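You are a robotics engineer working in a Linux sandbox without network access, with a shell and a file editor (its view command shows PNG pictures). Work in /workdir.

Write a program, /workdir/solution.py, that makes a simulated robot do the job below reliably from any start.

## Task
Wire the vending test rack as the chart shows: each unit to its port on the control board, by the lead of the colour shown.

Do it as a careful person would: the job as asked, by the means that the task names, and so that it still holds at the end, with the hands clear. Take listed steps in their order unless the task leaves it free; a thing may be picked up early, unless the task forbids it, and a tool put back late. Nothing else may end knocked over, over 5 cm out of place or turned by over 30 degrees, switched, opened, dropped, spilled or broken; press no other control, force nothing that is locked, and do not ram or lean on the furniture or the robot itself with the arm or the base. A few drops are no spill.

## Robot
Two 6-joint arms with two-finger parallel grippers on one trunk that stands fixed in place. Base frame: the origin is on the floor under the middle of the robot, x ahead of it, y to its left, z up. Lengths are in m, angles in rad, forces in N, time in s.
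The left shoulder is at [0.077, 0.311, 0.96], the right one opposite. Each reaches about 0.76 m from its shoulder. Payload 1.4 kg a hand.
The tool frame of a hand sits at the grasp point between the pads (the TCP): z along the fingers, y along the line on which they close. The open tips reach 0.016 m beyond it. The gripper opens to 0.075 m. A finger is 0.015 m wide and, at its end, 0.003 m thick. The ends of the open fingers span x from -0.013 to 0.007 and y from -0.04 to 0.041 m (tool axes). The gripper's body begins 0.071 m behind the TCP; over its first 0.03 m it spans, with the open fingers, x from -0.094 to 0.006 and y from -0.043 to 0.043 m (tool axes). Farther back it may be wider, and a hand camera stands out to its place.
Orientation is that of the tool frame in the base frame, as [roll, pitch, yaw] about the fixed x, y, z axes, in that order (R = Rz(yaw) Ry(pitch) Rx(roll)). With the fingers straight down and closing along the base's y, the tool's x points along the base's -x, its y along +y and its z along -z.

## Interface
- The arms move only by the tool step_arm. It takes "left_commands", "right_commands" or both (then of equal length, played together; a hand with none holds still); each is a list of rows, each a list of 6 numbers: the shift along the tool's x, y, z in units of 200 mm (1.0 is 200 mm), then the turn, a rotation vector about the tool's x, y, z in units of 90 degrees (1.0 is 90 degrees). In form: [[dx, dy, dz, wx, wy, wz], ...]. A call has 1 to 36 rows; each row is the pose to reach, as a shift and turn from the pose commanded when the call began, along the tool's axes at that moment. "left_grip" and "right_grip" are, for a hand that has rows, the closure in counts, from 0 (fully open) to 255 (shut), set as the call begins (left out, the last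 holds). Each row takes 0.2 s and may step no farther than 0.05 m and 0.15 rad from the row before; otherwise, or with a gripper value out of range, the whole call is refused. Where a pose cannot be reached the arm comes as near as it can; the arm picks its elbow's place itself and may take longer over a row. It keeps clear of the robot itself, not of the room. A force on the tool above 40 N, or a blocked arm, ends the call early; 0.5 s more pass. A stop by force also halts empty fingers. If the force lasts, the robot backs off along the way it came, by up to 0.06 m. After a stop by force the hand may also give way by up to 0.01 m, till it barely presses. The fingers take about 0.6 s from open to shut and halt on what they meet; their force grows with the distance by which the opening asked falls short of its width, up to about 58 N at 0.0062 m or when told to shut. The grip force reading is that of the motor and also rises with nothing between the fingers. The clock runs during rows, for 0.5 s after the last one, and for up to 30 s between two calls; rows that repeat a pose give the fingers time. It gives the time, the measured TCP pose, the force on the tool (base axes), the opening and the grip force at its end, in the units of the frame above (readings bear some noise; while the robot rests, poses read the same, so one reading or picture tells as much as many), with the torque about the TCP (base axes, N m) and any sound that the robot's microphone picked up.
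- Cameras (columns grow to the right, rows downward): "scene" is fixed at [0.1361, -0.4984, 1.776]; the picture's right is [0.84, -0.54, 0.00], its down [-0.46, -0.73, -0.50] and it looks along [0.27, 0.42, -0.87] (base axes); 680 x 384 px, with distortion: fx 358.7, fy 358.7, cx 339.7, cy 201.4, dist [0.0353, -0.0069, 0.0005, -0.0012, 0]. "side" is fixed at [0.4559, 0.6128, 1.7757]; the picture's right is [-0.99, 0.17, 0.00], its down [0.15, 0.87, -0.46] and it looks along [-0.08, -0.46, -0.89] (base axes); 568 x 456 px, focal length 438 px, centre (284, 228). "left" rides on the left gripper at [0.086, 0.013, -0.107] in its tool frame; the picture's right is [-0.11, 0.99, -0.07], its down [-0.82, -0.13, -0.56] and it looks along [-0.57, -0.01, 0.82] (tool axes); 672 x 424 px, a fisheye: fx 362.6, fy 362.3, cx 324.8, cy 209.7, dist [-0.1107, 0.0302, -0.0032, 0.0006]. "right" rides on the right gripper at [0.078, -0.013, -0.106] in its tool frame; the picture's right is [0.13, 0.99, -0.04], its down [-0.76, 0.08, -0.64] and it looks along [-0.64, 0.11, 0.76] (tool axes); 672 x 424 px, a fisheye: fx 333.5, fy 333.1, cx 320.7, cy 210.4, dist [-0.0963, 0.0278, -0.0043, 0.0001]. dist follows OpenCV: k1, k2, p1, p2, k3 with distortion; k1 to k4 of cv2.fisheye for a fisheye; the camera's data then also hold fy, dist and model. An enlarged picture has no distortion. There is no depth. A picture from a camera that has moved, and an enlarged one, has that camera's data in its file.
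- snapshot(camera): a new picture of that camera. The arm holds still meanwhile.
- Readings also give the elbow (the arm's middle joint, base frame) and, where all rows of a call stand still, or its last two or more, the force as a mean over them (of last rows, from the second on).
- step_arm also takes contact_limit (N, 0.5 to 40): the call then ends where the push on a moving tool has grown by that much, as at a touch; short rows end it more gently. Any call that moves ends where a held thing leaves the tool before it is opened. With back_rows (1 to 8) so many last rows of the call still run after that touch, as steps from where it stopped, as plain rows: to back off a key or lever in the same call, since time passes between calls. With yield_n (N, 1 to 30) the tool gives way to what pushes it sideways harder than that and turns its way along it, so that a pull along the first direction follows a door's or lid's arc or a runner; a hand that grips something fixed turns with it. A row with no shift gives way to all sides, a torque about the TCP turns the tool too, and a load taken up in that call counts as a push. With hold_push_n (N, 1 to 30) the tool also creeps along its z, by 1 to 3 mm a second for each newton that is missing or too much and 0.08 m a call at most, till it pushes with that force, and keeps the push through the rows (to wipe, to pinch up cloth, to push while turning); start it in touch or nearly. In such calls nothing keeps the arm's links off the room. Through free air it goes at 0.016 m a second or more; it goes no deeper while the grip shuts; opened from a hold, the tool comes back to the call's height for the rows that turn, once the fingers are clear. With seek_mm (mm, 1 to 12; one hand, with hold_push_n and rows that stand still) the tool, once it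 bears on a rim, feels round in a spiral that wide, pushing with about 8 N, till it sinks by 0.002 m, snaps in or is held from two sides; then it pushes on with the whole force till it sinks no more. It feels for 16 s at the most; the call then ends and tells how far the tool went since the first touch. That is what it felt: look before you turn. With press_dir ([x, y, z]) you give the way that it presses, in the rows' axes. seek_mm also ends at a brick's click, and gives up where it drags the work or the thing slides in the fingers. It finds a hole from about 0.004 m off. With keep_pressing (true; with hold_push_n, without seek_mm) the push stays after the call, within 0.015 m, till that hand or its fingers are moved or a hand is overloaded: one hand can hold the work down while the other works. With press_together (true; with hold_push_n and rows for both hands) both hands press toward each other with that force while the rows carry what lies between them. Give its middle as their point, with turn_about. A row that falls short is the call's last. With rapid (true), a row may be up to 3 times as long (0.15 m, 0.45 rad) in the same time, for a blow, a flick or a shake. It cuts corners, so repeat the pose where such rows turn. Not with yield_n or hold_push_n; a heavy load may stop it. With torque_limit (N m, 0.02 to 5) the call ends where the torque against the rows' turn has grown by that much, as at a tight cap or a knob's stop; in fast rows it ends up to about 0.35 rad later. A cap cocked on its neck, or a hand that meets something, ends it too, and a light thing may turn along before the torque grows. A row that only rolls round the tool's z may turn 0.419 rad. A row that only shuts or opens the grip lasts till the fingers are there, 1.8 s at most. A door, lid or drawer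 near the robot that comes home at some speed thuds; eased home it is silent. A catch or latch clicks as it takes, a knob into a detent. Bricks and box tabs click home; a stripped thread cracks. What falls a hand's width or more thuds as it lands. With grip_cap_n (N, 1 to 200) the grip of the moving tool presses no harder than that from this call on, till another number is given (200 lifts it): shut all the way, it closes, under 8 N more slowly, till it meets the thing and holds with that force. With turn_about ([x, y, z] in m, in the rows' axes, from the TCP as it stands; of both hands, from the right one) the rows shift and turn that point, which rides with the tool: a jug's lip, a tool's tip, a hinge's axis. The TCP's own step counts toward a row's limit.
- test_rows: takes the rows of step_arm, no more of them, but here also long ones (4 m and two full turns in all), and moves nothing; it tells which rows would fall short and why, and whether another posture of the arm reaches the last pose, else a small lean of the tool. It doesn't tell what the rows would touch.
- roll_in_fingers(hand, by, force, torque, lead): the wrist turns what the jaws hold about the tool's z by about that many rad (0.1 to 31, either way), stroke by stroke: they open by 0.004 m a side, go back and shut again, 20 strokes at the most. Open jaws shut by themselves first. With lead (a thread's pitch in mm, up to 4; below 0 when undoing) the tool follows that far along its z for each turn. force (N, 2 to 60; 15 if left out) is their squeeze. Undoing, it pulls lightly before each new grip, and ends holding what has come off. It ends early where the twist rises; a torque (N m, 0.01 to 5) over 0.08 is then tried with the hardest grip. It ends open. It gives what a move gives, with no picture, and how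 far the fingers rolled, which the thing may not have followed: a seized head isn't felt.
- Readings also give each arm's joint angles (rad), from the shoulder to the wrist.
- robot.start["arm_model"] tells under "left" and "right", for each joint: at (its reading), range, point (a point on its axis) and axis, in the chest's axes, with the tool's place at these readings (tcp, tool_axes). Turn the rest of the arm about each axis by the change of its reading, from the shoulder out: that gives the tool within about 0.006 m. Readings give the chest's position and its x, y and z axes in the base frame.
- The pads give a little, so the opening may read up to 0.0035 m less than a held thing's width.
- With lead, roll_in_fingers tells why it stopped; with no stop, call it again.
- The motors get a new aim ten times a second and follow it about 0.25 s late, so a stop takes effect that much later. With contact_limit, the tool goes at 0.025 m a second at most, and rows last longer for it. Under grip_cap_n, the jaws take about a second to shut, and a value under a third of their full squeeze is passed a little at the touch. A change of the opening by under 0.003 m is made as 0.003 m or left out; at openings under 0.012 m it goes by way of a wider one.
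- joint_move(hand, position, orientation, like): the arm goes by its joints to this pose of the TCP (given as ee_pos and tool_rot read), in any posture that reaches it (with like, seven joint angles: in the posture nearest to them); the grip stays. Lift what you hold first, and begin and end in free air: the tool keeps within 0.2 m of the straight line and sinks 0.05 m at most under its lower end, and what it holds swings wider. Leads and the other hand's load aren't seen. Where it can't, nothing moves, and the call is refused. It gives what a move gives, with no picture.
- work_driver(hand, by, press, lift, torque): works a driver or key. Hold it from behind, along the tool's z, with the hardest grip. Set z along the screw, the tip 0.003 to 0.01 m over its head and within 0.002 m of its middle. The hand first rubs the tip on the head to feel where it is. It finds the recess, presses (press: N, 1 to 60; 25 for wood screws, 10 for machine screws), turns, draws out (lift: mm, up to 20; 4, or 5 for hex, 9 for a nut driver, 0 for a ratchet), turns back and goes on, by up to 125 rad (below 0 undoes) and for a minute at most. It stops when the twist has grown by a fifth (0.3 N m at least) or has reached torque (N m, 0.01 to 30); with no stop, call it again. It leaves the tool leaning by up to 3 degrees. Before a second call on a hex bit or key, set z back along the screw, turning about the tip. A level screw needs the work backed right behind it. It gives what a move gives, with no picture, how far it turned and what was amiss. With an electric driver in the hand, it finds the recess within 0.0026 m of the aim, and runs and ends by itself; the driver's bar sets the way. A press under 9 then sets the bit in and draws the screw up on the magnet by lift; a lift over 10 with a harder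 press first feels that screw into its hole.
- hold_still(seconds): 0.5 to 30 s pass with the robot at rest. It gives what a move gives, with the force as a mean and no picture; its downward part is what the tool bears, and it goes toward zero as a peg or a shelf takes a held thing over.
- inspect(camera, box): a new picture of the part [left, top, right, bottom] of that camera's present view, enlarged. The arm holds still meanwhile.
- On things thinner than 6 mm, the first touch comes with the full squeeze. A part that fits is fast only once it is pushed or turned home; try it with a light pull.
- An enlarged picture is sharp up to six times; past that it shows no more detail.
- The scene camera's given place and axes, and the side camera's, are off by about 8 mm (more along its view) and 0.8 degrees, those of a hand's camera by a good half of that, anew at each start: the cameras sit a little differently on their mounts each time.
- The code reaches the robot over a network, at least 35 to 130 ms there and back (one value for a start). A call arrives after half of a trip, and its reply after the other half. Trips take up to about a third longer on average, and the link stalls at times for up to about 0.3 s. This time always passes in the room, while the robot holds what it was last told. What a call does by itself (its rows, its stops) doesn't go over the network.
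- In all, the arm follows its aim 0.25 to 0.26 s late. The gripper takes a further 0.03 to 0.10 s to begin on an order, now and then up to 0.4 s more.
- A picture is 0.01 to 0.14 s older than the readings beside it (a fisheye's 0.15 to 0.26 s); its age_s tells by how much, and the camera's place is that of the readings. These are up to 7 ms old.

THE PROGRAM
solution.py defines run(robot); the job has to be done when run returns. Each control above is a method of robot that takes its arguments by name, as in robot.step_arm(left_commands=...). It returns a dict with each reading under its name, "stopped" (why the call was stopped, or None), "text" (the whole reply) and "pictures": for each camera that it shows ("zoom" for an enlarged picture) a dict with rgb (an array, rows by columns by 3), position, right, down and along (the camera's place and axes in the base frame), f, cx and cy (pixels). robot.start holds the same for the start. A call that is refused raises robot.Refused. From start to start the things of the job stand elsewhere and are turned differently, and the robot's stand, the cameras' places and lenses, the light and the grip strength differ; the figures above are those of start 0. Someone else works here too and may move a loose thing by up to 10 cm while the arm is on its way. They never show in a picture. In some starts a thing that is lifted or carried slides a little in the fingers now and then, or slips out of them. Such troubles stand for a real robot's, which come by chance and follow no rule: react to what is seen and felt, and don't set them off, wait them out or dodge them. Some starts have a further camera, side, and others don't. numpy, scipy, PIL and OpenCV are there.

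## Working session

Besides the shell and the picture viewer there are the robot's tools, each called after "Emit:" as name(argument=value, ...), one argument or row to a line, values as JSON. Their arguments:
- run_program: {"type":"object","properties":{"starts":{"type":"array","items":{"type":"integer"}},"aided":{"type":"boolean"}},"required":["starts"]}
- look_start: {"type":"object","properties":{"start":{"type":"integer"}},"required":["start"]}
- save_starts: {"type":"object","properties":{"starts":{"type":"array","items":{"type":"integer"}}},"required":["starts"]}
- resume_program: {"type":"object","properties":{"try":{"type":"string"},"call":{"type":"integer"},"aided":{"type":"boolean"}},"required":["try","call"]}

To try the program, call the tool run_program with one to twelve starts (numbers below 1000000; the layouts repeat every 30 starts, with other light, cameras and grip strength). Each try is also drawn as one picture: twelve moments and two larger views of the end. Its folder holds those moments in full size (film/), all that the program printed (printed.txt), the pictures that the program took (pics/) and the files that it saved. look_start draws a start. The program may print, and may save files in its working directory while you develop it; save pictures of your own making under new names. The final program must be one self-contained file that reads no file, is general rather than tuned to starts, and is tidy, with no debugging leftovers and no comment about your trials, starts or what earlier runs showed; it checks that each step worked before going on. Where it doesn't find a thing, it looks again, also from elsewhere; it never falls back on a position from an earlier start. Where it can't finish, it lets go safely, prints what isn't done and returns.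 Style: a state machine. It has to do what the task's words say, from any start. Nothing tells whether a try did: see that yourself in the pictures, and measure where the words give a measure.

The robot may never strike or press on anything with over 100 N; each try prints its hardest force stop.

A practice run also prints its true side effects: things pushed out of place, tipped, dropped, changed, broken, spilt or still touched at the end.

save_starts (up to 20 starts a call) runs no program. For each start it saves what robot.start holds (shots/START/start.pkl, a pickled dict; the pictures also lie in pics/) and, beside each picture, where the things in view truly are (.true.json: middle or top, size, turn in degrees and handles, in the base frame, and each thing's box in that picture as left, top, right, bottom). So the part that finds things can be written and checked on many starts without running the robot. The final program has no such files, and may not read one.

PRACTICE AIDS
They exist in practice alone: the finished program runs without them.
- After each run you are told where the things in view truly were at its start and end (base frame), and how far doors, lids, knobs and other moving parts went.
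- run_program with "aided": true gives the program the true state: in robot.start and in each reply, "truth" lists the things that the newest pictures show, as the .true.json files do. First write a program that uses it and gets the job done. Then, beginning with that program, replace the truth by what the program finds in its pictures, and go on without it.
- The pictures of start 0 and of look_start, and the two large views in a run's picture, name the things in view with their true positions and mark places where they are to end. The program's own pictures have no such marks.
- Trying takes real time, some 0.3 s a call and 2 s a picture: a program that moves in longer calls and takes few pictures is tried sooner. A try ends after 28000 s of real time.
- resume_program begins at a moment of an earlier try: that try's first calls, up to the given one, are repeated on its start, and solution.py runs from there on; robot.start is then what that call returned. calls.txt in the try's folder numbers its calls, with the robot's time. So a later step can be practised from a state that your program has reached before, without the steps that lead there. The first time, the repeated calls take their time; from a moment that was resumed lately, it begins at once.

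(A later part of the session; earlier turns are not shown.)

```bash
cd /workdir && wc -l dev/p*.py dev/core.py && cat dev/p7_hand.py
```

```text
   174 dev/p1_geom.py
   147 dev/p2_rack.py
    98 dev/p3_chart.py
   244 dev/p4_plug.py
   267 dev/p5_arm.py
    82 dev/p6_scene.py
   250 dev/p7_hand.py
   576 dev/p8_job.py
  1838 dev/core.py
  3676 total
# ---------------------------------------------------------------------------------------------- what a hand can do

HOIST_HEIGHT = 0.45
LOWEST_TIP = np.array([0.006, 0, 0.016])
LIGHT_STRAIN, FIRM_STRAIN = 0.028, 0.055
SHORT_STROKE, LONG_STROKE = 0.011, 0.035
OVERVIEWS = ((-0.07, 0.16, 0.2, 0, 22), (-0.09, 0.05, 0.16, -10, 35), (-0.12, 0.24, 0.24, -20, 25))


def hold_at(lean):
    """The hand's pose against a plug that it holds by the rear of the body, with the fingertips off the table."""
    return pose([-0.016 * np.sin(lean), 0, 0.016 * np.cos(lean) - 0.0013], tool_axes(0, lean))


def twisted(yaw, tilt):
    """The offset of a grasp that is askew to its plug. The jaws will turn the plug, so they take it deeper."""
    askew = abs(np.sin(yaw))
    deeper = [0.005 * ramp(askew, 0.45, 0.75), 0, -0.0025 * ramp(askew, 0.3, 0.55)]
    return pose(rotation=rot(UP * yaw) @ rot(AHEAD * tilt)) @ pose(deeper)


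class Grasp:
    def __init__(self, plug, twist, hold, opening):
        self.plug, self.twist, self.hold, self.opening, self.pitch = plug, twist, hold, opening, 0.0

    def tool(self):
        plug = level(self.plug[:3, 3], heading_of(self.plug)) @ pose(rotation=rot(LEFT * self.pitch))
        return plug @ self.twist @ self.hold


class Hand(Arm):
    """An arm that knows the scene and keeps clear of it."""

    def __init__(self, robot, name, scene):
        super().__init__(robot, name)
        self.scene = scene
        self.hold = self.off_rack = None
        self.askew, self.failed_grasps = False, []

    @property
    def held(self):
        return self.tool @ inv(self.hold)

    def mirrored(self, x, y, z, heading, lean):
        """A pose given for the left hand (angles in degrees), as this hand takes it on its own side."""
        return self.within_reach(pose([x, self.side * y, z], tool_axes(self.side * heading * DEG, lean * DEG)))

    def way_to(self, target):
        """Waypoints to a pose that rise as far as it takes to pass over what is in the way."""
        ends, ways = np.array([self.aim, target]), []
        gaps = self.scene.room(self, ends, self.width)
        for height in (0, 0.08, 0.12, 0.16, 0.2, 0.25, 0.3):
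            raised = [self.within_reach(shifted(T, UP * max(0, height - T[2, 3]))) for T in ends]
            poses = np.array(route([ends[0], *raised, target], 0.015))
            from_ends = norm(poses[:, None, :3, 3] - ends[:, :3, 3])
            wanted = np.minimum(0.025, (gaps - 0.003 + 0.1 * from_ends).min(1))
            ways.append((min(0, (self.scene.room(self, poses, self.width) - wanted).min()), [*raised, target]))
            if ways[-1][0] == 0:
                break
        return max(ways, key=lambda way: way[0])[1]

    def travel(self, target, step=0.04, **options):
        for _ in range(2):
            self.move(*self.way_to(target), step=step, **options)
            if self.command_known:
                break
            self.restate()

    def park(self):
        place = self.base @ pose([0.28, 0.45 * self.side, 1.0], tool_axes(0, 20 * DEG))
        if norm(np.r_[difference(self.aim, place)]) > 0.05:
            self.travel(place)

    def sight_rack(self):
        """Places the hand against the rack anew. As the rack may have slid, all else is shifted alike in its frame."""
        rack = track_rack(self.look(np.array([0, np.clip(self.tool[1, 3], -0.22, 0.21), SOCKET_HEIGHT]), 0.75))
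        if rack is None:
            rack = find_rack(self.picture([0, -0.2], 1.0))
        if rack is None:
            return False
        assumed, seen = self.tool[:3, 3], apply(inv(rack), self.tool[:3, 3])
        change = level([*seen[:2], assumed[2]], -heading_of(rack)) @ pose(-assumed)
        self.scene.carry_over(change)
        self.partner.base = change @ self.partner.base
        self.base = shifted(change @ self.base, (seen - assumed)[2] * UP)
        return True

    def overlook_rack(self):
        for sight in OVERVIEWS:
            self.travel(self.mirrored(*sight), width=OPEN, rest=1)
            if self.sight_rack():
                return True
        return False

    def close_up(self, plug):
        distance = norm(plug[:3, 3] - (self.tool @ self.mount)[:3, 3])
        return self.look(plug[:3, 3], np.clip(0.04 / distance, 0.16, 0.3))

    def confirm(self, lead, plug, reach=0.015):
        """A closer look at a plug that should lie about here. Gives its pose and how sure that is."""
        guesses = [level([*plug[:2, 3], PLUG_HEIGHT], heading_of(plug) + turn * DEG) for turn in (0, -15, 15)]
        return lying_plug(self.close_up(plug), lead.colour, lead.shape, guesses, reach)

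    def plan_grasp(self, plug, width, leans, yaws, goals, tilts):
        """The best grasp on a plug with which the hand can bring it to a goal (the earlier ones are preferred),
        and that goal; or None. Grasps like those that have failed are shunned."""
        holds, others = np.array([hold_at(lean * DEG) for lean in leans]), self.scene.others(plug)
        ends = (np.array(goals) @ holds[:, None]).reshape(-1, 4, 4)
        served = (self.solve(ends)[1] & (self.scene.room(self, ends, width) > 0.001)).reshape(len(holds), -1)
        choices = np.array(list(itertools.product(np.flatnonzero(served.any(1)), yaws, tilts)))
        if not len(choices):
            return None
        for opening in width + np.array([0.022, 0.013]):
            grasps = [Grasp(plug, twisted(yaw * DEG, tilt * DEG), holds[k], opening) for k, yaw, tilt in choices]
            tools = np.array([grasp.tool() for grasp in grasps])
            room = np.min([self.scene.room(self, [shifted(T, UP * rise) for T in tools], opening, others)
                           for rise in (0, 0.03, 0.06)], 0)
            goal = served.argmax(1)[choices[:, 0]]
            askew = np.abs(wrap(2 * choices[:, 1] * DEG)) / 2 + np.abs(choices[:, 2]) * DEG
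            cost = 0.1 * choices[:, 0] + askew + 0.3 * goal + 2 * (np.abs(choices[:, 1]) > 90)
            cost = cost - 80 * np.minimum(room, 0.014) + 0.5 * ~self.solve(tools, 0.1)[1]
            for failed in self.failed_near(plug):
                cost += np.exp(-(norm(rotvec(tools[:, :3, :3] @ failed[:3, :3].T)) / 0.2) ** 2)
            cost[(room < 0.004) | ~self.solve(tools, 0.045)[1]] = np.inf
            if np.isfinite(cost.min()):
                return grasps[np.argmin(cost)], goals[goal[np.argmin(cost)]]
        return None

    def refit(self, grasp, plug):
        """Fits a grasp to where its plug is now seen, following the plug's pitch as far as there is room."""
        grasp.plug = plug
        for grasp.pitch in np.linspace(-np.arcsin(plug[2, 0]), 0, 5):
            if self.scene.room(self, [grasp.tool()], grasp.opening)[0] > 0.003 and self.solve([grasp.tool()])[1][0]:
                break

    def failed_near(self, plug):
        return [tool for tool in self.failed_grasps if norm((tool - plug)[:2, 3]) < 0.02]

    def has_plug(self, shape):
        """By the opening. Taken askew, a plug may be held corner to corner."""
        return 0.0105 < self.width < np.hypot(shape.width, 2 * BODY_HALF * self.askew) + 0.0015

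    def measure_hold(self, lead):
        """Looks how the plug sits in the fingers. False if it is not seen there."""
        if not self.has_plug(lead.shape):
            return False
        view = self.close_up(self.held)
        plug, score = held_plug(view, lead.colour, lead.shape, self.held)
        if score < 0.42 or filling(view, lead.colour, lead.shape, plug) < 0.25:
            return False
        self.hold = inv(plug) @ self.tool
        return True

    def can_insert(self):
        """The plug sits so that fingers, gripper and camera stay clear when it goes home."""
        return self.hold[0, 3] < -0.003 and 31 * DEG < np.arcsin(self.hold[0, 2]) < 54 * DEG

    def pull(self, *waypoints, strain=LIGHT_STRAIN):
        """Draws a lead along in short stages. False, with the cable eased, as soon as it holds the hand back."""
        eased = self.aim
        for stage in route([self.aim, *waypoints], 0.03):
            if self.move(stage, step=0.025) or self.lag > strain:
                self.move(eased, step=0.025)
                return False
            eased = stage if self.lag < LIGHT_STRAIN else eased
        return True

    def press(self, plug, force, sideways=0.0):
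        """Pushes the held plug ahead with this force. Bearing down as well keeps the rack's ends from sliding,
        and the arm's aim near the hand."""
        on_feet = force * (0.5 + 0.5 * abs(plug[1, 3]) / FOOT_Y)
        least = max(0.1 * force * (force > 9) + 0.25 * min(force, 0), (on_feet - SLIDING_FORCE) / FOOT_FRICTION)
        for down in np.arange(least, least + 13):
            angles = self.loaded(plug @ self.hold, plug[:3, 3] + BODY_HALF * AHEAD, [force, sideways, -down])
            if norm((self.true_pose(angles)[0] - self.tool)[:3, 3]) < 0.16 or down > 0.55 * force:
                break
        return self.drive([(self.command + angles) / 2, angles, angles])

    def stroke_table(self, places):
        """Runs the inner fingertip of the open hand over the table through these places, if there is room."""
        places = [T[:3, 3] for T in [pose(places[0]), *route([pose(place) for place in places], 0.01)]]
        turns = itertools.product(np.arange(-75, 76, 3) * DEG, np.arange(22, 47, 3) * DEG)
        tip = np.array([0.006, -self.side * OPEN / 2, 0.016])
        paths = np.array([[pose(place, tool_axes(*turn)) @ pose(-tip) for place in places] for turn in turns])
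        poses = paths.reshape(-1, 4, 4)
        room = (self.scene.room(self, poses, OPEN) * self.solve(poses, 0.045)[1]).reshape(len(paths), -1).min(1)
        if room.max() > 0.002:
            path = paths[np.argmax(room)]
            self.travel(shifted(path[0], 0.03 * UP), width=OPEN)
            if self.settle(shifted(path[0], 0.004 * UP), 0.003):
                self.drive([self.loaded(T, place, -2 * UP) for T, place in zip(path, places)])
            self.move(shifted(self.aim, 0.05 * UP), step=0.02)

    def first_reached(self, poses, margin):
        reached = self.solve(poses, margin)[1]
        return poses[np.argmax(reached) if reached.any() else -1]

    def tip_rack(self, way, stroke=SHORT_STROKE):
        """Pushes a unit's face up and away with one pad (1), or draws it nearer by its top's rear edge (-1),
        till two of the rack's feet are just off the table."""
        if way > 0:
            contact, width, gap = np.array([0.003, OPEN / 2 * -self.side, 0.016]), OPEN, -0.02
            touches = [pose(FRONT_TOPS[self.name], tool_axes(-self.side * np.pi / 2, 0, self.side * lean * DEG))
                       for lean in (32, 38, 44)]
        else:
            contact, width, gap = np.array([0.006, 0, -0.012]), 0.012, 0.012
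            touches = [pose(REAR_TOPS[self.name], tool_axes(0, lean * DEG, 30 * DEG)) for lean in range(14, 45, 3)]
        self.off_rack = self.first_reached([shifted(T, gap * AHEAD) @ pose(-contact) for T in touches], 0.12)
        upward = 0.55 if way > 0 else min(0.3, np.tan(36 * DEG - np.arcsin(self.off_rack[0, 2])))
        self.travel(shifted(self.off_rack, 0.04 * UP), width=width)
        self.move(self.off_rack, shifted(self.off_rack, -1.5 * gap * AHEAD), step=0.012, rest=1)
        touch = shifted(self.off_rack, (self.tool - self.off_rack)[0, 3] * AHEAD)
        force, gone = 6.0, 0.0
        while True:
            tipped = np.clip(gone - 0.0004 * force, 0, 0.045)
            enough = tipped > stroke or force > 25 or norm(difference(self.tool, self.aim)[1]) > 0.56
            push = (1 - tipped / 0.075 - 0.05 * enough) * np.array([way * force, 0, min(upward * force, force - 5)])
            target = shifted(touch, [way * (gone + 0.002), 0, 0.7 * min(tipped, stroke + 0.004)])
            if self.drive([self.loaded(target, apply(target, contact), push)]) or enough:
                return
            before, gone = gone, way * (apply(self.tool, contact) - apply(touch, contact))[0]
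            force += gone - before < 0.002

    def lower_rack(self):
        if self.off_rack is not None:
            self.drive(np.linspace(self.command, self.solve([self.off_rack], 0.01)[0][0], 18))
            self.off_rack = None
            self.move(shifted(self.aim, 0.06 * UP), step=0.02)
            self.overlook_rack()
            self.park()

    def aloft(self, x, y):
        """A pose high over this place on the hand's own side, leant forward as far as it takes to reach it."""
        poses = [pose([x, self.side * y, HOIST_HEIGHT]) @ hold_at(lean * DEG) for lean in range(40, 71, 5)]
        return self.within_reach(self.first_reached(poses, 0.03))

    def in_socket(self, lead, socket):
        """The pose of this lead's plug in a socket, or None if none is seen there."""
        view, home = self.close_up(seat(socket)), seat(socket)
        guesses = [shifted(home, -AHEAD * out) for out in (0, 0.004, 0.008)]
        score, plug = match_plug(view, lead.colour, lead.shape, guesses, 0.003)
        plug, support = fit_plug(view, lead.colour, lead.shape, plug, home, np.r_[0.01, 0.001, 1e-4, [0.02] * 3])
        return plug if min(score, support) > 0.3 and filling(view, lead.colour, lead.shape, plug) > 0.4 else None

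    def let_go(self, retreat):
        self.grip(min(OPEN, self.width + 0.014))
        self.hold, self.askew = None, False
        self.move(shifted(self.aim, retreat), step=0.015, rest=1)
```

```bash
cd /workdir && cat dev/p8_job.py
```

```text
# ---------------------------------------------------------------------------------------------- the job

# Poses of the left hand as (x, y, z, heading, lean); the right hand mirrors them.
FIRST_SIGHTS = ((0.38, 0.1, 0.94, 0, 28), (0.3, 0.15, 0.97, -10, 35), (0.44, 0.1, 0.97, -15, 30))
RACK_SIGHTS = ((-0.1, 0, 0.13, 0, 38), (-0.09, 0.13, 0.12, -10, 38), (-0.1, 0.28, 0.17, -30, 25),
               (0.04, 0.44, 0.16, 0, 15), (0.02, 0.42, 0.16, 0, 15), (-0.09, 0.14, 0.24, -5, 15))
CHART_SIGHTS = ((-0.07, 0.03, 0.32, 0, 55), (-0.1, 0.12, 0.36, -10, 50), (-0.04, -0.03, 0.34, -5, 45))
LOOKOUTS = (((-0.06, 0.15, 0.25, 0, 5), (-0.1, 0.13, 0)), ((0.04, 0.33, 0.25, 0, 25), (0.15, 0.36, 0)),
            ((0.04, 0.48, 0.25, -10, 25), (0.1, 0.46, 0)), ((-0.03, 0.3, 0.24, -10, 12), (-0.07, 0.29, 0)),
            ((0.1, 0.33, 0.26, -65, 20), (0.15, 0.29, 0)), ((-0.05, 0.03, 0.2, -20, 20), (-0.09, 0.03, 0)),
            ((0.2, 0.3, 0.36, 0, 25), (0.38, 0.3, 0)))
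SOCKET_SIGHTS = ((-0.035, 0, 0.13, 32), (-0.03, 0.04, 0.16, 20), (-0.045, -0.04, 0.12, 36))
SEARCH = 0.0015 * np.array([(0, 0), (0, 0), (0, 1), (0, -1), (1, 0), (-1, 0)])
YAWS = np.array([0, -12, 12, -24, 24, -35, 35, -45, 45])
SWEEP = np.array([(-0.034, -0.012, 0), (-0.023, 0.015, 0), (-0.02, 0.045, 0), (-0.037, 0.07, 0)])
EASY_REACH = 0.59
FLEX = 0.00022
HOME_WITHIN = 0.0026
PICKS_PER_LEAD = 16
TIPPINGS_PER_LEAD = 8


class Lead:
    def __init__(self, unit_name, colour, port):
        self.unit, self.colour, self.port = unit_name, colour, port
        self.shape = ROUND if port in ROUND_SOCKETS else FLAT
        self.span = SOCKETS[unit_name] - SOCKETS[port]
        self.picks, self.tippings, self.caught, self.propped, self.hangs_free = 0, 0, False, False, True


class Job:
    """The state machine. Each state does one step, checks it and returns the next state."""

    def __init__(self, robot):
        self.scene = Scene()
        self.hands = [Hand(robot, name, self.scene) for name in ("left", "right")]
        self.hands[1].partner, self.hands[0].partner = self.hands
        self.hand = self.hands[0]
        self.leads = []
        self.lead = self.socket = self.grasp = self.goal = self.deferred = None
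        self.misses, self.drift, self.ways_to_tip = 0, 0, []
        self.latched, self.standing_out, self.reviewed = set(), set(), set()
        self.repushes = dict.fromkeys(SOCKETS, 0)

    def use(self, hand):
        hand.partner.park()
        self.hand = hand
        return hand

    def own_hand(self):
        return self.hands[SOCKETS[self.lead.unit] < 0]

    def inserter(self, socket):
        """The hand on the lead's side, unless it would have to stretch to this socket and the other is nearer."""
        own, place = self.own_hand(), seat(socket)[:3, 3]
        return own if own.stretch(place) < max(EASY_REACH, own.partner.stretch(place)) else own.partner

    def open_sockets(self, lead):
        return [socket for socket in (lead.port, lead.unit) if socket not in self.scene.filled]

    def calibrate(self):
        """Finds the rack with each hand, and from several sights of it how the arm and its camera truly stand."""
        for hand in self.hands:
            self.use(hand)
            sights, views = [], []
            for group in (FIRST_SIGHTS, RACK_SIGHTS):
                for sight in group:
                    hand.move(hand.mirrored(*sight), rest=1)
                    views.append(hand.picture([0, -0.2], 1.0))
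                    rack = find_rack(views[-1])
                    if rack is not None:
                        sights.append((hand.angles, inv(rack) @ views[-1].camera))
                    if sights and group is FIRST_SIGHTS:
                        break
                if group is RACK_SIGHTS:
                    hand.centre_camera(views)
                if not sights or not hand.calibrate(sights):
                    return self.finish
        return self.study_chart

    def study_chart(self):
        for hand, sight in itertools.product(self.hands[::-1], CHART_SIGHTS):
            self.use(hand).travel(hand.mirrored(*sight))
            view = hand.look(np.array([0.2, 0, 0.12]), 0.8)
            self.scene.chart = find_chart(view)
            rows = None if self.scene.chart is None else read_chart(view, self.scene.chart)
            if rows:
                self.leads = sorted((Lead(*row) for row in rows), key=lambda lead: abs(lead.span))
                return self.survey
        return self.finish

    def look_out(self, lookout):
        self.hand.travel(self.hand.mirrored(*lookout[0]), width=OPEN)
        return self.hand.look(np.multiply(lookout[1], [1, self.hand.side, 1]), 0.85)

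    def survey(self):
        views = []
        for hand in self.hands[::-1]:
            self.use(hand)
            views += [self.look_out(lookout) for lookout in LOOKOUTS[:3]]
        self.scene.table_middle[:2], self.scene.table_radius = find_table(views)
        for lead in self.leads:
            found = [hit for view in views for hit in find_plugs(view, lead.colour, lead.shape, self.scene)]
            self.scene.loose[lead.colour] = [plug for plug, sureness in distinct(found)[:2] if sureness > SURE]
        return self.choose_lead

    def choose_lead(self):
        """Goes on with the first lead that is not done. When none is left, every plug gets a last look."""
        for self.lead in self.leads:
            if self.open_sockets(self.lead) and self.lead.picks < PICKS_PER_LEAD:
                self.lead.picks += 1
                self.use(self.own_hand())
                return self.locate
        for self.socket in sorted(self.scene.filled - self.reviewed, key=SOCKETS.get):
            self.lead = next(lead for lead in self.leads if self.socket in (lead.port, lead.unit))
            self.use(self.inserter(self.socket))
            self.reviewed.add(self.socket)
            return self.check
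        return self.finish

    def lookouts_near(self, plugs):
        middle = np.mean([plug[:3, 3] for plug in plugs], 0) * [1, self.hand.side, 1]
        return sorted(LOOKOUTS, key=lambda lookout: norm(middle - lookout[1]))

    def locate(self):
        """Finds the lead's loose plugs, looking first where they were last."""
        hand, lead, scene = self.hand, self.lead, self.scene
        wanted, found = len(self.open_sockets(lead)), []
        hand.overlook_rack()
        for lookout in self.lookouts_near(scene.loose[lead.colour] or [seat(lead.unit)]):
            for hit in find_plugs(self.look_out(lookout), lead.colour, lead.shape, scene)[:4]:
                if len(found) < wanted and len(distinct(found + [hit])) > len(found):
                    hit = hit if hit[1] > SURE + 0.1 else hand.confirm(lead, hit[0])
                    found = distinct(found + [hit]) if hit[1] > SURE else found
            if len(found) == wanted:
                break
        scene.loose[lead.colour] = [plug for plug, _ in found]
        lead.hangs_free &= len(found) == wanted
        if found:
            return self.plan_drag if lead.caught else self.plan
        lead.picks += 3
        return self.plan_unplugging if wanted == 1 and lead.picks < PICKS_PER_LEAD - 2 else self.choose_lead

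    def pairs(self):
        """The loose plugs, each with the socket that leaves the cable uncrossed, in the order of work."""
        lead, plugs, sockets = self.lead, self.scene.loose[self.lead.colour], self.open_sockets(self.lead)
        leftward = np.cross(UP, sum(plug[:3, 0] for plug in plugs))
        pairs = list(zip(sorted(plugs, key=lambda plug: np.sign(lead.span) * plug[:3, 3] @ leftward), sockets))
        short_of_unit = sum(plug[1, 3] - SOCKETS[socket] for plug, socket in pairs) * lead.span < 0
        return pairs[::-1] if short_of_unit and all(map(in_front, plugs)) else pairs

    def stages(self, plug, socket, reverse=False):
        """Poses before the rack, the best first, in which to lay a plug down for a better grasp."""
        side, lead = self.hand.side, self.lead
        y = SOCKETS[socket] if in_front(plug) else side * (0.245 if socket == lead.port else 0.315)
        outward = np.sign(lead.span) * (1 if socket == lead.unit else -1)
        unwound = wrap(heading_of(plug) - outward) + outward
        heading = wrap(unwound / 2 + np.pi) if reverse else side * 0.25 * (not in_front(plug))
        return [level([-0.07, y + short, PLUG_HEIGHT], np.clip(heading, -most * DEG, most * DEG))
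                for most in (180, 95) for short in (0, 0.07 * side)]

    def adopt(self, hand, plug, width, leans, yaws, goals, tilts=(0, -13, 13)):
        """Takes up the best of these grasps as the next one. False if none will do."""
        planned = hand.plan_grasp(plug, width, leans, yaws, goals, tilts)
        if planned:
            self.grasp, self.goal = planned
            self.use(hand)
        return bool(planned)

    def plan(self):
        """Picks the plug to take next and where it goes: to a socket if it can, else to a better place."""
        hand, width, pairs = self.hand, self.lead.shape.width, self.pairs()
        leans = (30, 20, 40, 10, 47, 0, -10)
        gathered, all_seen = all(in_front(plug) for plug, _ in pairs), len(pairs) == len(self.open_sockets(self.lead))
        for plug, self.socket in pairs:
            inserter, stages = self.inserter(self.socket), self.stages(plug, self.socket)
            in_turn = all_seen if gathered else inserter is hand and plug is pairs[0][0]
            if in_turn and self.adopt(inserter, plug, width, (40, 43, 37), YAWS[:5], [seat(self.socket)]):
                return self.pick
            self.socket = None
            staged = all_seen and norm((plug - stages[0])[:2, 3]) < 0.025 and abs(heading_of(plug)) < 25 * DEG
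            if not staged and self.adopt(hand, plug, width, leans, YAWS, stages):
                return self.pick
        for plug, socket in pairs:
            if self.adopt(hand, plug, width, leans, YAWS + 180, self.stages(plug, socket, reverse=True)):
                return self.pick
        return self.plan_drag

    def drag_goals(self, spot, plug):
        """Where a spot on the cable has to go, so that its plug comes to lie in the open and within reach."""
        hand, (x, y), heading = self.hand, spot[:2, 3], heading_of(spot)
        if in_front(plug):
            place = [x - 0.1 - plug[0, 3], y - 0.02 * hand.side, 0.012]
        else:
            nearer = max(0.06, hand.stretch(plug[:3, 3]) - 0.57)
            place = [max(0.02, x - nearer), hand.side * np.clip(abs(y), 0.4, 0.44), 0.012]
        return [level(place, heading - turn) for turn in (np.clip(heading_of(plug) / 2, -0.4, 0.4), heading / 2)]

    def plan_drag(self):
        """Picks a spot to grip the cable: near a plug that cannot be grasped, or near the corner that holds it."""
        hand, lead, scene = self.hand, self.lead, self.scene
        plugs, spots = scene.loose[lead.colour], []
        views = [self.look_out(lookout) for lookout in self.lookouts_near(plugs)[:5]]
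        for plug in plugs:
            cable = trace_cable(views, lead.colour, plug, scene)
            for index in range(4, min(48, len(cable) - 2), 2):
                along = cable[index - 2] - cable[index + 2]
                spot = level(cable[index] + 0.0015 * UP, wrap(2 * np.arctan2(along[1], along[0])) / 2)
                distance = norm(cable[index] - [-0.04, 0.29 * hand.side, 0]) if lead.caught else 0.005 * index
                spots.append((distance + 0.03 * len(hand.failed_near(spot)), spot, plug))
        spots.sort(key=lambda ranked: ranked[0])
        rounds_foot = lead.caught and any(in_front(spot) and abs(spot[1, 3]) < FOOT_Y for _, spot, _ in spots)
        for yaws, (_, spot, plug) in itertools.product(((0, -15, 15, -28, 28), (-40, 40, -55, 55)), spots):
            if self.adopt(hand, spot, 0.012, (20, 30, 40, 46), yaws, self.drag_goals(spot, plug), tilts=[0]):
                return self.plan_prop if rounds_foot else self.drag
        return self.sweep

    def outer_plug(self):
        return max(self.scene.loose[self.lead.colour], key=lambda plug: self.hand.side * plug[1, 3])

    def plan_prop(self):
        """The cable runs round a front foot. Before it can be dragged out, that end of the rack needs a prop."""
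        side, self.deferred = self.hand.side, (self.grasp, self.goal)
        props = [level([0.06, 0.319 * side, PLUG_HEIGHT], -side * turn * DEG) for turn in (90, 82, 75)]
        if self.adopt(self.hand, self.outer_plug(), self.lead.shape.width, (43, 40, 46), YAWS, props):
            return self.pick
        return self.drag

    def sweep(self):
        """Nothing can be gripped as it lies: swings the outer plug outward on its cable with one fingertip."""
        hand, lead = self.hand, self.lead
        lead.picks += 1
        if not lead.caught:
            hand.stroke_table(apply(self.outer_plug(), SWEEP * [1, hand.side, 0]) * [1, 1, 0])
        lead.caught = False
        return self.choose_lead

    def plan_unplugging(self):
        """A plug that is nowhere on the table hangs over its edge. The lead has to be lifted by its other plug."""
        lead = self.lead
        self.socket = lead.port if lead.port in self.scene.filled else lead.unit
        self.grasp = Grasp(seat(self.socket), np.eye(4), hold_at(40 * DEG), lead.shape.width + 0.013)
        return self.regrip

    def drag(self):
        """Draws the lead into the open by its cable."""
        hand, grasp = self.hand, self.grasp
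        hand.travel(shifted(grasp.tool(), 0.03 * UP), width=grasp.opening)
        if not hand.settle(shifted(grasp.tool(), 0.004 * UP), 0.005):
            return self.withdraw
        hand.drive([hand.loaded(shifted(grasp.tool(), -0.003 * UP), grasp.plug[:3, 3], -2 * UP)] * 2)
        hand.grip(0)
        if hand.width > 0:
            self.lead.caught = False
        else:
            hand.failed_grasps.append(grasp.tool())
        self.ways_to_tip = [1, -1, 1] if grasp.plug[0, 3] < 0.03 else [-1, 1, -1]
        lifted, end = shifted(grasp.tool(), 0.02 * UP), shifted(self.goal @ grasp.hold, 0.015 * UP)
        follows = hand.pull(lifted, hand.within_reach(shifted(lifted, 0.8 * (end - lifted)[1, 3] * LEFT)), end)
        if self.lead.propped:
            return self.unprop
        return self.set_aside if follows else self.free

    def unprop(self):
        """Draws the cable past the front foot and then, with the rack tipped off its prop, the whole lead out."""
        hand = self.hand
        near, far = (hand.within_reach(pose([0.09, y * hand.side, 0.03], hand.aim[:3, :3])) for y in (0.43, 0.55))
        hand.pull(near)
        hand.partner.tip_rack(-1, LONG_STROKE)
        hand.pull(far)
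        hand.partner.lower_rack()
        self.lead.propped = False
        return self.set_aside

    def set_aside(self):
        self.hand.pull(self.hand.within_reach(self.goal @ self.grasp.hold))
        self.hand.let_go(0.05 * UP)
        return self.choose_lead

    def pick(self):
        """Comes down on the plug in stages, looking where it lies each time, and grips it."""
        hand, lead, grasp = self.hand, self.lead, self.grasp
        rest = [plug for plug in self.scene.loose[lead.colour] if plug is not grasp.plug]
        hand.travel(shifted(grasp.tool(), 0.045 * UP), width=grasp.opening)
        for height, reach, within in ((0.018, 0.015, 0.01), (0, 0.006, 0.0022)):
            plug, sureness = hand.confirm(lead, grasp.plug, reach)
            if sureness > LIKELY and plug[:3, 0] @ grasp.plug[:3, 0] < 0:
                self.scene.loose[lead.colour] = rest + [plug]
                lead.picks += 1
                return self.plan if sureness > SURE and lead.picks < PICKS_PER_LEAD else self.withdraw
            if sureness > (LIKELY if norm((plug - grasp.plug)[:2, 3]) < reach / 2 else SURE + 0.05):
                hand.refit(grasp, plug)
            elif height and not hand.failed_near(grasp.plug):
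                return self.withdraw
            if height and not hand.solve([grasp.tool()], 0)[1][0]:
                return self.plan_drag
            if not hand.settle(shifted(grasp.tool(), height * UP), within):
                return self.withdraw
        hand.grip(0)
        hand.hold, hand.askew = grasp.hold, abs(grasp.twist[1, 0]) > 0.5
        if not hand.has_plug(lead.shape):
            return self.withdraw
        hand.move(shifted(hand.aim, 0.03 * UP - 0.008 * hand.held[:3, 0]), step=0.015)
        if not hand.has_plug(lead.shape):
            return self.withdraw
        self.scene.loose[lead.colour] = rest
        if lead.caught:
            return self.prop
        is_outer = any(hand.side * (grasp.plug - other)[1, 3] > 0 for other in rest)
        self.misses = self.drift = 0
        self.ways_to_tip = [-1] if is_outer and not lead.tippings else [-1, 1, -1]
        in_the_open = in_front(grasp.plug) and lead.hangs_free
        return self.carry if in_the_open or len(self.open_sockets(lead)) == 1 else self.hoist

    def withdraw(self):
        """Gives up a grasp, so that another is tried next."""
        self.hand.failed_grasps.append(self.grasp.tool())
        self.hand.let_go(0.05 * UP)
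        return self.choose_lead

    def hoist(self):
        """Lifts the lead till it hangs free."""
        hand, side = self.hand, self.hand.side
        x, y = hand.held[:2, 3] * [1, side]
        halfway = level([x - 0.03, side * (y + 0.02), 0.2], heading_of(hand.held) / 2) @ hold_at(40 * DEG)
        top = hand.aloft(np.clip(x, 0, 0.16), np.clip(y, 0.41, 0.46))
        return self.land if hand.pull(shifted(hand.aim, 0.1 * UP), hand.within_reach(halfway), top) else self.free

    def land(self):
        """Takes the hanging lead round the rack's end and lands its other plug in front."""
        hand, y = self.hand, 0.24 if self.socket else 0.28
        if not hand.has_plug(self.lead.shape):
            return self.recover
        lowered = hand.within_reach(pose([-0.04, hand.side * y, 0.24]) @ hold_at(40 * DEG))
        if (hand.move(hand.aloft(0.06, 0.41), hand.aloft(-0.02, 0.37), hand.aloft(-0.02, y), step=0.02, rest=5)
                or hand.move(lowered, step=0.012)):
            return self.recover
        self.scene.loose[self.lead.colour], self.lead.hangs_free = [], True
        return self.carry

    def free(self):
        """The cable is caught under the rack: the other hand tips the rack while this one draws the lead out."""
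        hand, lead, side, by_cable = self.hand, self.lead, self.hand.side, self.hand.hold is None
        lead.hangs_free = False
        if not self.ways_to_tip or lead.tippings >= TIPPINGS_PER_LEAD or not (by_cable or hand.has_plug(lead.shape)):
            return self.put_back
        way = self.ways_to_tip.pop()
        slack = shifted(self.grasp.tool(), [-0.005, 0, 0.015 if by_cable else 0.035])
        if len(self.ways_to_tip) < 2 and lead.tippings:
            slack[:2, 3] = 0.1 if by_cable and way < 0 else np.clip(slack[0, 3] - 0.03, 0.03, 0.1), 0.38 * side
            hand.pull(*hand.way_to(hand.within_reach(slack)))
        else:
            hand.pull(slack)
        lead.tippings += 1
        hand.partner.tip_rack(way)
        height, strain = (0.06, FIRM_STRAIN) if by_cable and way > 0 else (slack[2, 3], LIGHT_STRAIN)
        hand.pull(hand.within_reach(pose([min(slack[0, 3], 0.2), 0.47 * side, height], slack[:3, :3])), strain=strain)
        length = max(norm(hand.tool[:3, 3] - [0.1, 0.3 * side, 0]), 0.17 * by_cable)
        rising = [np.clip(slack[0, 3], 0.05, 0.13), (0.3 + 0.6 * length) * side, max(0.8 * length, 0.06)]
        free = hand.pull(hand.within_reach(pose(rising, slack[:3, :3])))
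        free = free and (by_cable or hand.pull(hand.aloft(0.13, 0.43)) and hand.has_plug(lead.shape))
        hand.partner.lower_rack()
        if not free:
            return self.free
        lead.caught = False
        return self.set_aside if by_cable else self.land

    def prop(self):
        """Rests the rack's end on the held plug, which keeps both feet there off the table."""
        hand, under = self.hand, self.goal @ self.hand.hold
        outward = 0.03 * hand.side * LEFT
        if not hand.pull(*hand.way_to(shifted(under, outward + 0.015 * UP))):
            return self.put_back
        hand.partner.tip_rack(-1, LONG_STROKE)
        hand.settle(shifted(under, outward), 0.002)
        self.lead.propped = hand.settle(under, 0.002)
        hand.partner.lower_rack()
        hand.let_go(outward + 0.01 * UP)
        self.grasp, self.goal = self.deferred
        return self.drag if self.lead.propped else self.choose_lead

    def put_back(self):
        self.hand.pull(shifted(self.grasp.tool(), 0.03 * UP), shifted(self.grasp.tool(), 0.003 * UP))
        self.hand.let_go(0.05 * UP)
        self.lead.picks += 1
        self.lead.caught = True
        return self.choose_lead

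    def carry(self):
        hand, shape = self.hand, self.lead.shape
        offset = -(shape.nose + 0.012) * AHEAD if self.socket else 0.03 * UP
        hand.travel(shifted(self.goal, offset + 0.015 * (UP - AHEAD)) @ hand.hold, step=0.02)
        if not hand.has_plug(shape) or self.socket and not hand.sight_rack():
            return self.recover
        hand.measure_hold(self.lead)
        hand.correct(shifted(self.goal, offset) @ hand.hold)
        return self.align if self.socket else self.lay_down

    def lay_down(self):
        hand = self.hand
        hand.correct(shifted(self.goal, 0.002 * UP) @ hand.hold)
        self.scene.loose[self.lead.colour].append(hand.held)
        hand.let_go(0.05 * UP)
        return self.choose_lead

    def recover(self):
        """Puts down what is left in the fingers, to take it anew. If a twist in the cable has stood the plug on
        edge, the cable is stretched out."""
        hand, lead = self.hand, self.lead
        hand.hold = hold_at(35 * DEG)
        self.socket, self.goal = None, pose([-0.07, np.clip(hand.tool[1, 3], -0.3, 0.3), PLUG_HEIGHT])
        hand.travel(shifted(self.goal, 0.03 * UP) @ hand.hold, step=0.02)
        if hand.has_plug(lead.shape) and hand.width < lead.shape.width - 0.003:
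            outward = np.sign(self.goal[1, 3] - SOCKETS[lead.port] - lead.span / 2)
            place = self.goal[:3, 3] + [-0.01, 0.12 * outward, 0.03]
            poses = [level(place, outward * turn * DEG) @ hand.hold for turn in (45, 25, 0)]
            hand.pull(hand.first_reached(poses, 0.03))
            self.goal = shifted(hand.aim @ inv(hand.hold), -0.03 * UP)
        return self.lay_down

    def align(self):
        """Brings the plug's tip just before the socket, a little to one side or another after a miss."""
        hand, shape = self.hand, self.lead.shape
        if self.misses >= len(SEARCH) or not hand.measure_hold(self.lead) or not hand.can_insert():
            return self.recover
        self.goal = shifted(seat(self.socket), np.r_[0, SEARCH[self.misses] - 0.6 * self.drift] + 0.0006 * UP)
        for gap in (0.007, 0.004, 0.003, 0.0025, 0.002):
            hand.correct(shifted(self.goal, -(shape.nose + gap) * AHEAD) @ hand.hold)
            if hand.lag > 0.025 or not hand.sight_rack():
                return self.recover
            if gap < 0.005 and norm((apply(hand.held, shape.tip) - self.goal[:3, 3])[1:]) < 0.0011:
                return self.enter
        return self.back_out

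    def depth(self):
        """How far the held plug's nose is in its socket."""
        return apply(self.hand.held, self.lead.shape.tip)[0]

    def press(self, force, sideways=0.0):
        along = self.hand.held[0, 3] - self.goal[0, 3] + 0.002 * (force > 0)
        return self.hand.press(shifted(self.goal, along * AHEAD), force, sideways)

    def enter(self):
        hand, shape = self.hand, self.lead.shape
        hand.snaps = 0
        hand.correct(shifted(self.goal, (0.002 - shape.nose) * AHEAD) @ hand.hold, step=0.003)
        for force in (3, 6, 9):
            self.press(force)
            if force > 3 and hand.sight_rack() and self.depth() > 0.002:
                return self.push
        self.drift = np.clip(apply(hand.held, shape.tip) - self.goal[:3, 3], -0.003, 0.003)[1:]
        self.press(0)
        return self.back_out

    def back_out(self):
        hand = self.hand
        self.misses += 1
        for force in (-4, -8, -12):
            if self.depth() > 0.003:
                self.press(force)
        hand.move(shifted(self.goal, -(self.lead.shape.nose + 0.013) * AHEAD) @ hand.hold, rest=1)
        return self.align

    def push(self):
        """Pushes harder and harder, at last with a wiggle, till the plug snaps in or the rack gives way."""
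        hand, nose = self.hand, self.lead.shape.nose
        for force in range(10, 23 + 2 * self.repushes[self.socket], 2):
            wiggle = 2 * (force > 14) * (-1) ** (force // 2)
            if hand.snaps or self.press(force, wiggle) or self.depth() > nose + 0.003 + FLEX * force:
                break
        self.press(3)
        if hand.snaps:
            self.latched.add(self.socket)
        elif self.socket not in self.latched and hand.sight_rack() and self.depth() < nose - 0.002:
            return self.back_out
        self.press(-2)
        self.press(0)
        hand.let_go([-0.015, 0, 0.04])
        return self.check

    def look_at_socket(self, lead, socket):
        """The pose of the plug in this socket, or None if none is seen there from any of three places."""
        hand = self.hand
        for x, y, z, lean in SOCKET_SIGHTS:
            hand.travel(hand.within_reach(pose([x, SOCKETS[socket] + y, z], tool_axes(0, lean * DEG))), rest=1)
            plug = hand.in_socket(lead, socket) if hand.sight_rack() else None
            if plug is not None:
                return plug
        return None

    def check(self):
        """Looks whether the plug is home. One that stands out or has not snapped in is pushed again."""
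        lead, socket = self.lead, self.socket
        plug = self.look_at_socket(lead, socket)
        self.scene.filled.discard(socket)
        self.standing_out.discard(socket)
        if plug is None and socket in self.reviewed:
            self.latched.discard(socket)
            self.reviewed.discard(socket)
        if plug is not None:
            if plug[0, 3] < -BODY_HALF - HOME_WITHIN:
                self.standing_out.add(socket)
            if socket not in self.latched - self.standing_out and self.repushes[socket] < 3:
                self.repushes[socket] += 1
                self.grasp = Grasp(pose(plug[:3, 3]), np.eye(4), hold_at(40 * DEG), lead.shape.width + 0.013)
                return self.regrip
        if plug is not None or socket in self.latched:
            self.scene.filled.add(socket)
        return self.choose_lead

    def regrip(self):
        hand, grasp = self.hand, self.grasp
        hand.travel(shifted(grasp.tool(), [-0.012, 0, 0.03]), width=grasp.opening)
        for height in (0.012, 0, 0):
            if not hand.sight_rack():
                return self.check
            hand.correct(shifted(grasp.tool(), height * UP))
        hand.grip(0)
        if not hand.has_plug(self.lead.shape):
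            hand.let_go([-0.015, 0, 0.04])
            return self.check
        hand.hold, hand.snaps = inv(grasp.plug) @ hand.tool, 0
        self.goal, self.misses, self.drift = seat(self.socket), 0, 0
        return self.unplug if self.socket in self.scene.filled else self.push

    def unplug(self):
        hand, nose = self.hand, self.lead.shape.nose
        for force in range(4, 27, 2):
            if self.press(-force) or self.depth() < nose - 0.005 - FLEX * force:
                break
        self.press(-3)
        if not hand.sight_rack() or self.depth() > 0.004:
            self.press(0)
            hand.let_go([-0.015, 0, 0.04])
            return self.check
        hand.move(shifted(self.grasp.tool(), -0.05 * AHEAD), step=0.02)
        self.scene.filled.discard(self.socket)
        self.latched.discard(self.socket)
        self.goal = self.grasp.plug = self.stages(self.goal, self.lead.port)[0]
        self.socket, self.ways_to_tip = None, []
        return self.hoist

    def give_up(self):
        """After a call that the robot has refused: sets the rack and a held plug down."""
        with contextlib.suppress(self.hand.robot.Refused):
            self.hand.partner.lower_rack()
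            if self.hand.hold is not None:
                self.recover()()
        return self.finish

    def finish(self):
        for hand in self.hands:
            with contextlib.suppress(hand.robot.Refused):
                hand.park()
        if not self.leads:
            print("Nothing is wired: the rack or its chart could not be made out.")
        for lead in self.leads:
            for socket in (lead.port, lead.unit):
                if socket not in self.scene.filled - self.standing_out:
                    print(f"Not done: the {lead.colour} lead is not home in {socket}.")


def in_front(plug):
    return plug[0, 3] < -0.015 and abs(plug[1, 3]) < 0.34


def run(robot):
    job = Job(robot)
    state = job.calibrate
    while state:
        try:
            state = state()
        except robot.Refused as refusal:
            print(f"The robot refused a call: {refusal}")
            state = job.give_up
```

```bash
cd /workdir && cat dev/exp9.py && cat solution.py && cat dev/stub_full.py && cat tmp/s.sh tmp/tr.py tmp/pr.py && cat dev/ed.py && ls runs | tail -12
```

```text
from dbg import *
import dbg
def rk(robot): r=robot.rack; return r and (r['centre'],r['yaw'],r.get('tilt'))
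def peek(s,tag):
    s.robot.snapshot(camera='scene');s.look([.05,s.tool[1,3],.1],.9);print('   RACK',tag,rk(s.robot))
_l=Hand.lower_rack
def lower(s):
    peek(s,'up');_l(s)
Hand.lower_rack=lower
def run(robot,which=slice(2,4)):
    sys.stdout=open('out.txt','w',1)
    job=Job(Proxy(robot));loop(job,job.calibrate,lambda j,s:s.__name__=='choose_lead');print('   RACK',rk(job.hand.robot))
    for lead in job.leads:lead.picks=99
    for lead in job.leads[which]:
        lead.picks=PICKS_PER_LEAD-7;last=[]
        loop(job,job.choose_lead,lambda j,s:last.append(s.__name__) or s.__name__ in('land','finish','carry'))
        if last[-1]=='land':
            print('FREED',lead.colour);h=job.hand;h.look([.12,h.side*.4,0],.8)
            h.move(h.within_reach(level([.14,h.side*.42,.012],0)@hold_at(35*DEG)),step=.025);h.let_go(.05*UP)
        lead.picks=99
    save(job,job.choose_lead)
import sys,time
sys.path.insert(0,'/workdir/dev')
import dbg,core,exp9
import numpy as np
def run(robot):
    y=[t for t in robot.start['truth'] if t['name']=='blue plug'][0]
    g=[t for t in robot.start['truth'] if t['name']=='green plug'][0]
    exp9.run(robot,slice(3,4) if g['yaw']<-90 else slice(2,3))
import sys,time
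sys.path.insert(0,'/workdir/dev')
import dbg,core
def run(robot):
    t=time.time(); dbg.run(robot,lambda job,state:time.time()-t>3000)
python3 /workdir/tmp/sum.py "$@" | grep -vE "^    [a-z]+@[0-9]+:( l-*PHcL)? lPH?caeuR\([A-Z]+,1[0-9]\) lPcaeuR\([A-Z]+,1[0-9]\)(R{10}<finish>)?$" | sed -e "s/'B', 'BILLS', 'C', 'COINS', 'D', 'DISPLAY', 'E', 'KEYPAD', 'MOTOR'\]/OK/" -e 's/ FINISH.*S\b//'
import sys,re
for run,k in zip(sys.argv[1::2],sys.argv[2::2]):
    txt=open(f'/workdir/runs/{run}/out.txt').read()
    m=list(re.finditer(r'\[(\d+)\][^\n]* (?:PROP|FREE|UNPROP) \w+(.*?)RACK up ([^\n]*)',txt,re.S))[int(k)]
    print(run,m[1],m[3],' '.join('%d:%.0f,%.0f(%.0f)'%(float(a),float(b.split()[0]),float(b.split()[2]),float(c)*1e3) for a,b,c in re.findall(r'tip_rack (\S+) \[(.*?)\] lag (\S+)',m[2])))
from c1 import *
from exp import true_rack,true_plugs
import re
for run in sys.argv[1:]:
    L=loadlog('/workdir/runs/'+run);txt=open(f'/workdir/runs/{run}/out.txt').read()
    R=[t for l in L for t in l[3].get('truth') or [] if 'rack' in t['name'] and not t.get('tilt')][0]
    for m in re.finditer(r'\[(\d+)\][^\n]* PROP white(.*?)RACK up ([^\n]*)',txt,re.S):
        n0=int(m[1]);J=job(run,n0);h=J.hand
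        n,name,k,o,dt=next(l for l in L if l[0]>n0 and l[1]=='snapshot');h.read([l for l in L if l[0]==n-1][0][3])
        p=min(true_plugs(o['truth'],'white',true_rack([R])),key=lambda p:p[1,3])
        print(run,n0,re.findall(r'settle (.*)',m[2]),m[3][-4:],'true',show(p),'held',show(h.held),'lean %.0f'%np.degrees(np.arcsin(h.hold[0,2])),np.round(h.force),h.width)
import re
def sub(f,a,b):
    f='/workdir/dev/'+f;s=open(f).read();assert s.count(a)==1,(f,a,s.count(a));open(f,'w').write(s.replace(a,b))
def subf(f,name,new):
    f='/workdir/dev/'+f;new=new.strip('\n');indent=re.match(' *',new)[0]
    s=open(f).read();m=re.search(rf'^{indent}def {name}\(.*?(?=\n\n{indent}(def |@|class )|\n\n\n|\Z)',s,re.S|re.M);assert m,name
    open(f,'w').write(s[:m.start()]+new+s[m.end():])
060_start359
061_start306
061_start96
062_start306
063_start306
063_start329
063_start359
063_start96
064_start306
064_start359
064_start66
064_start89
```

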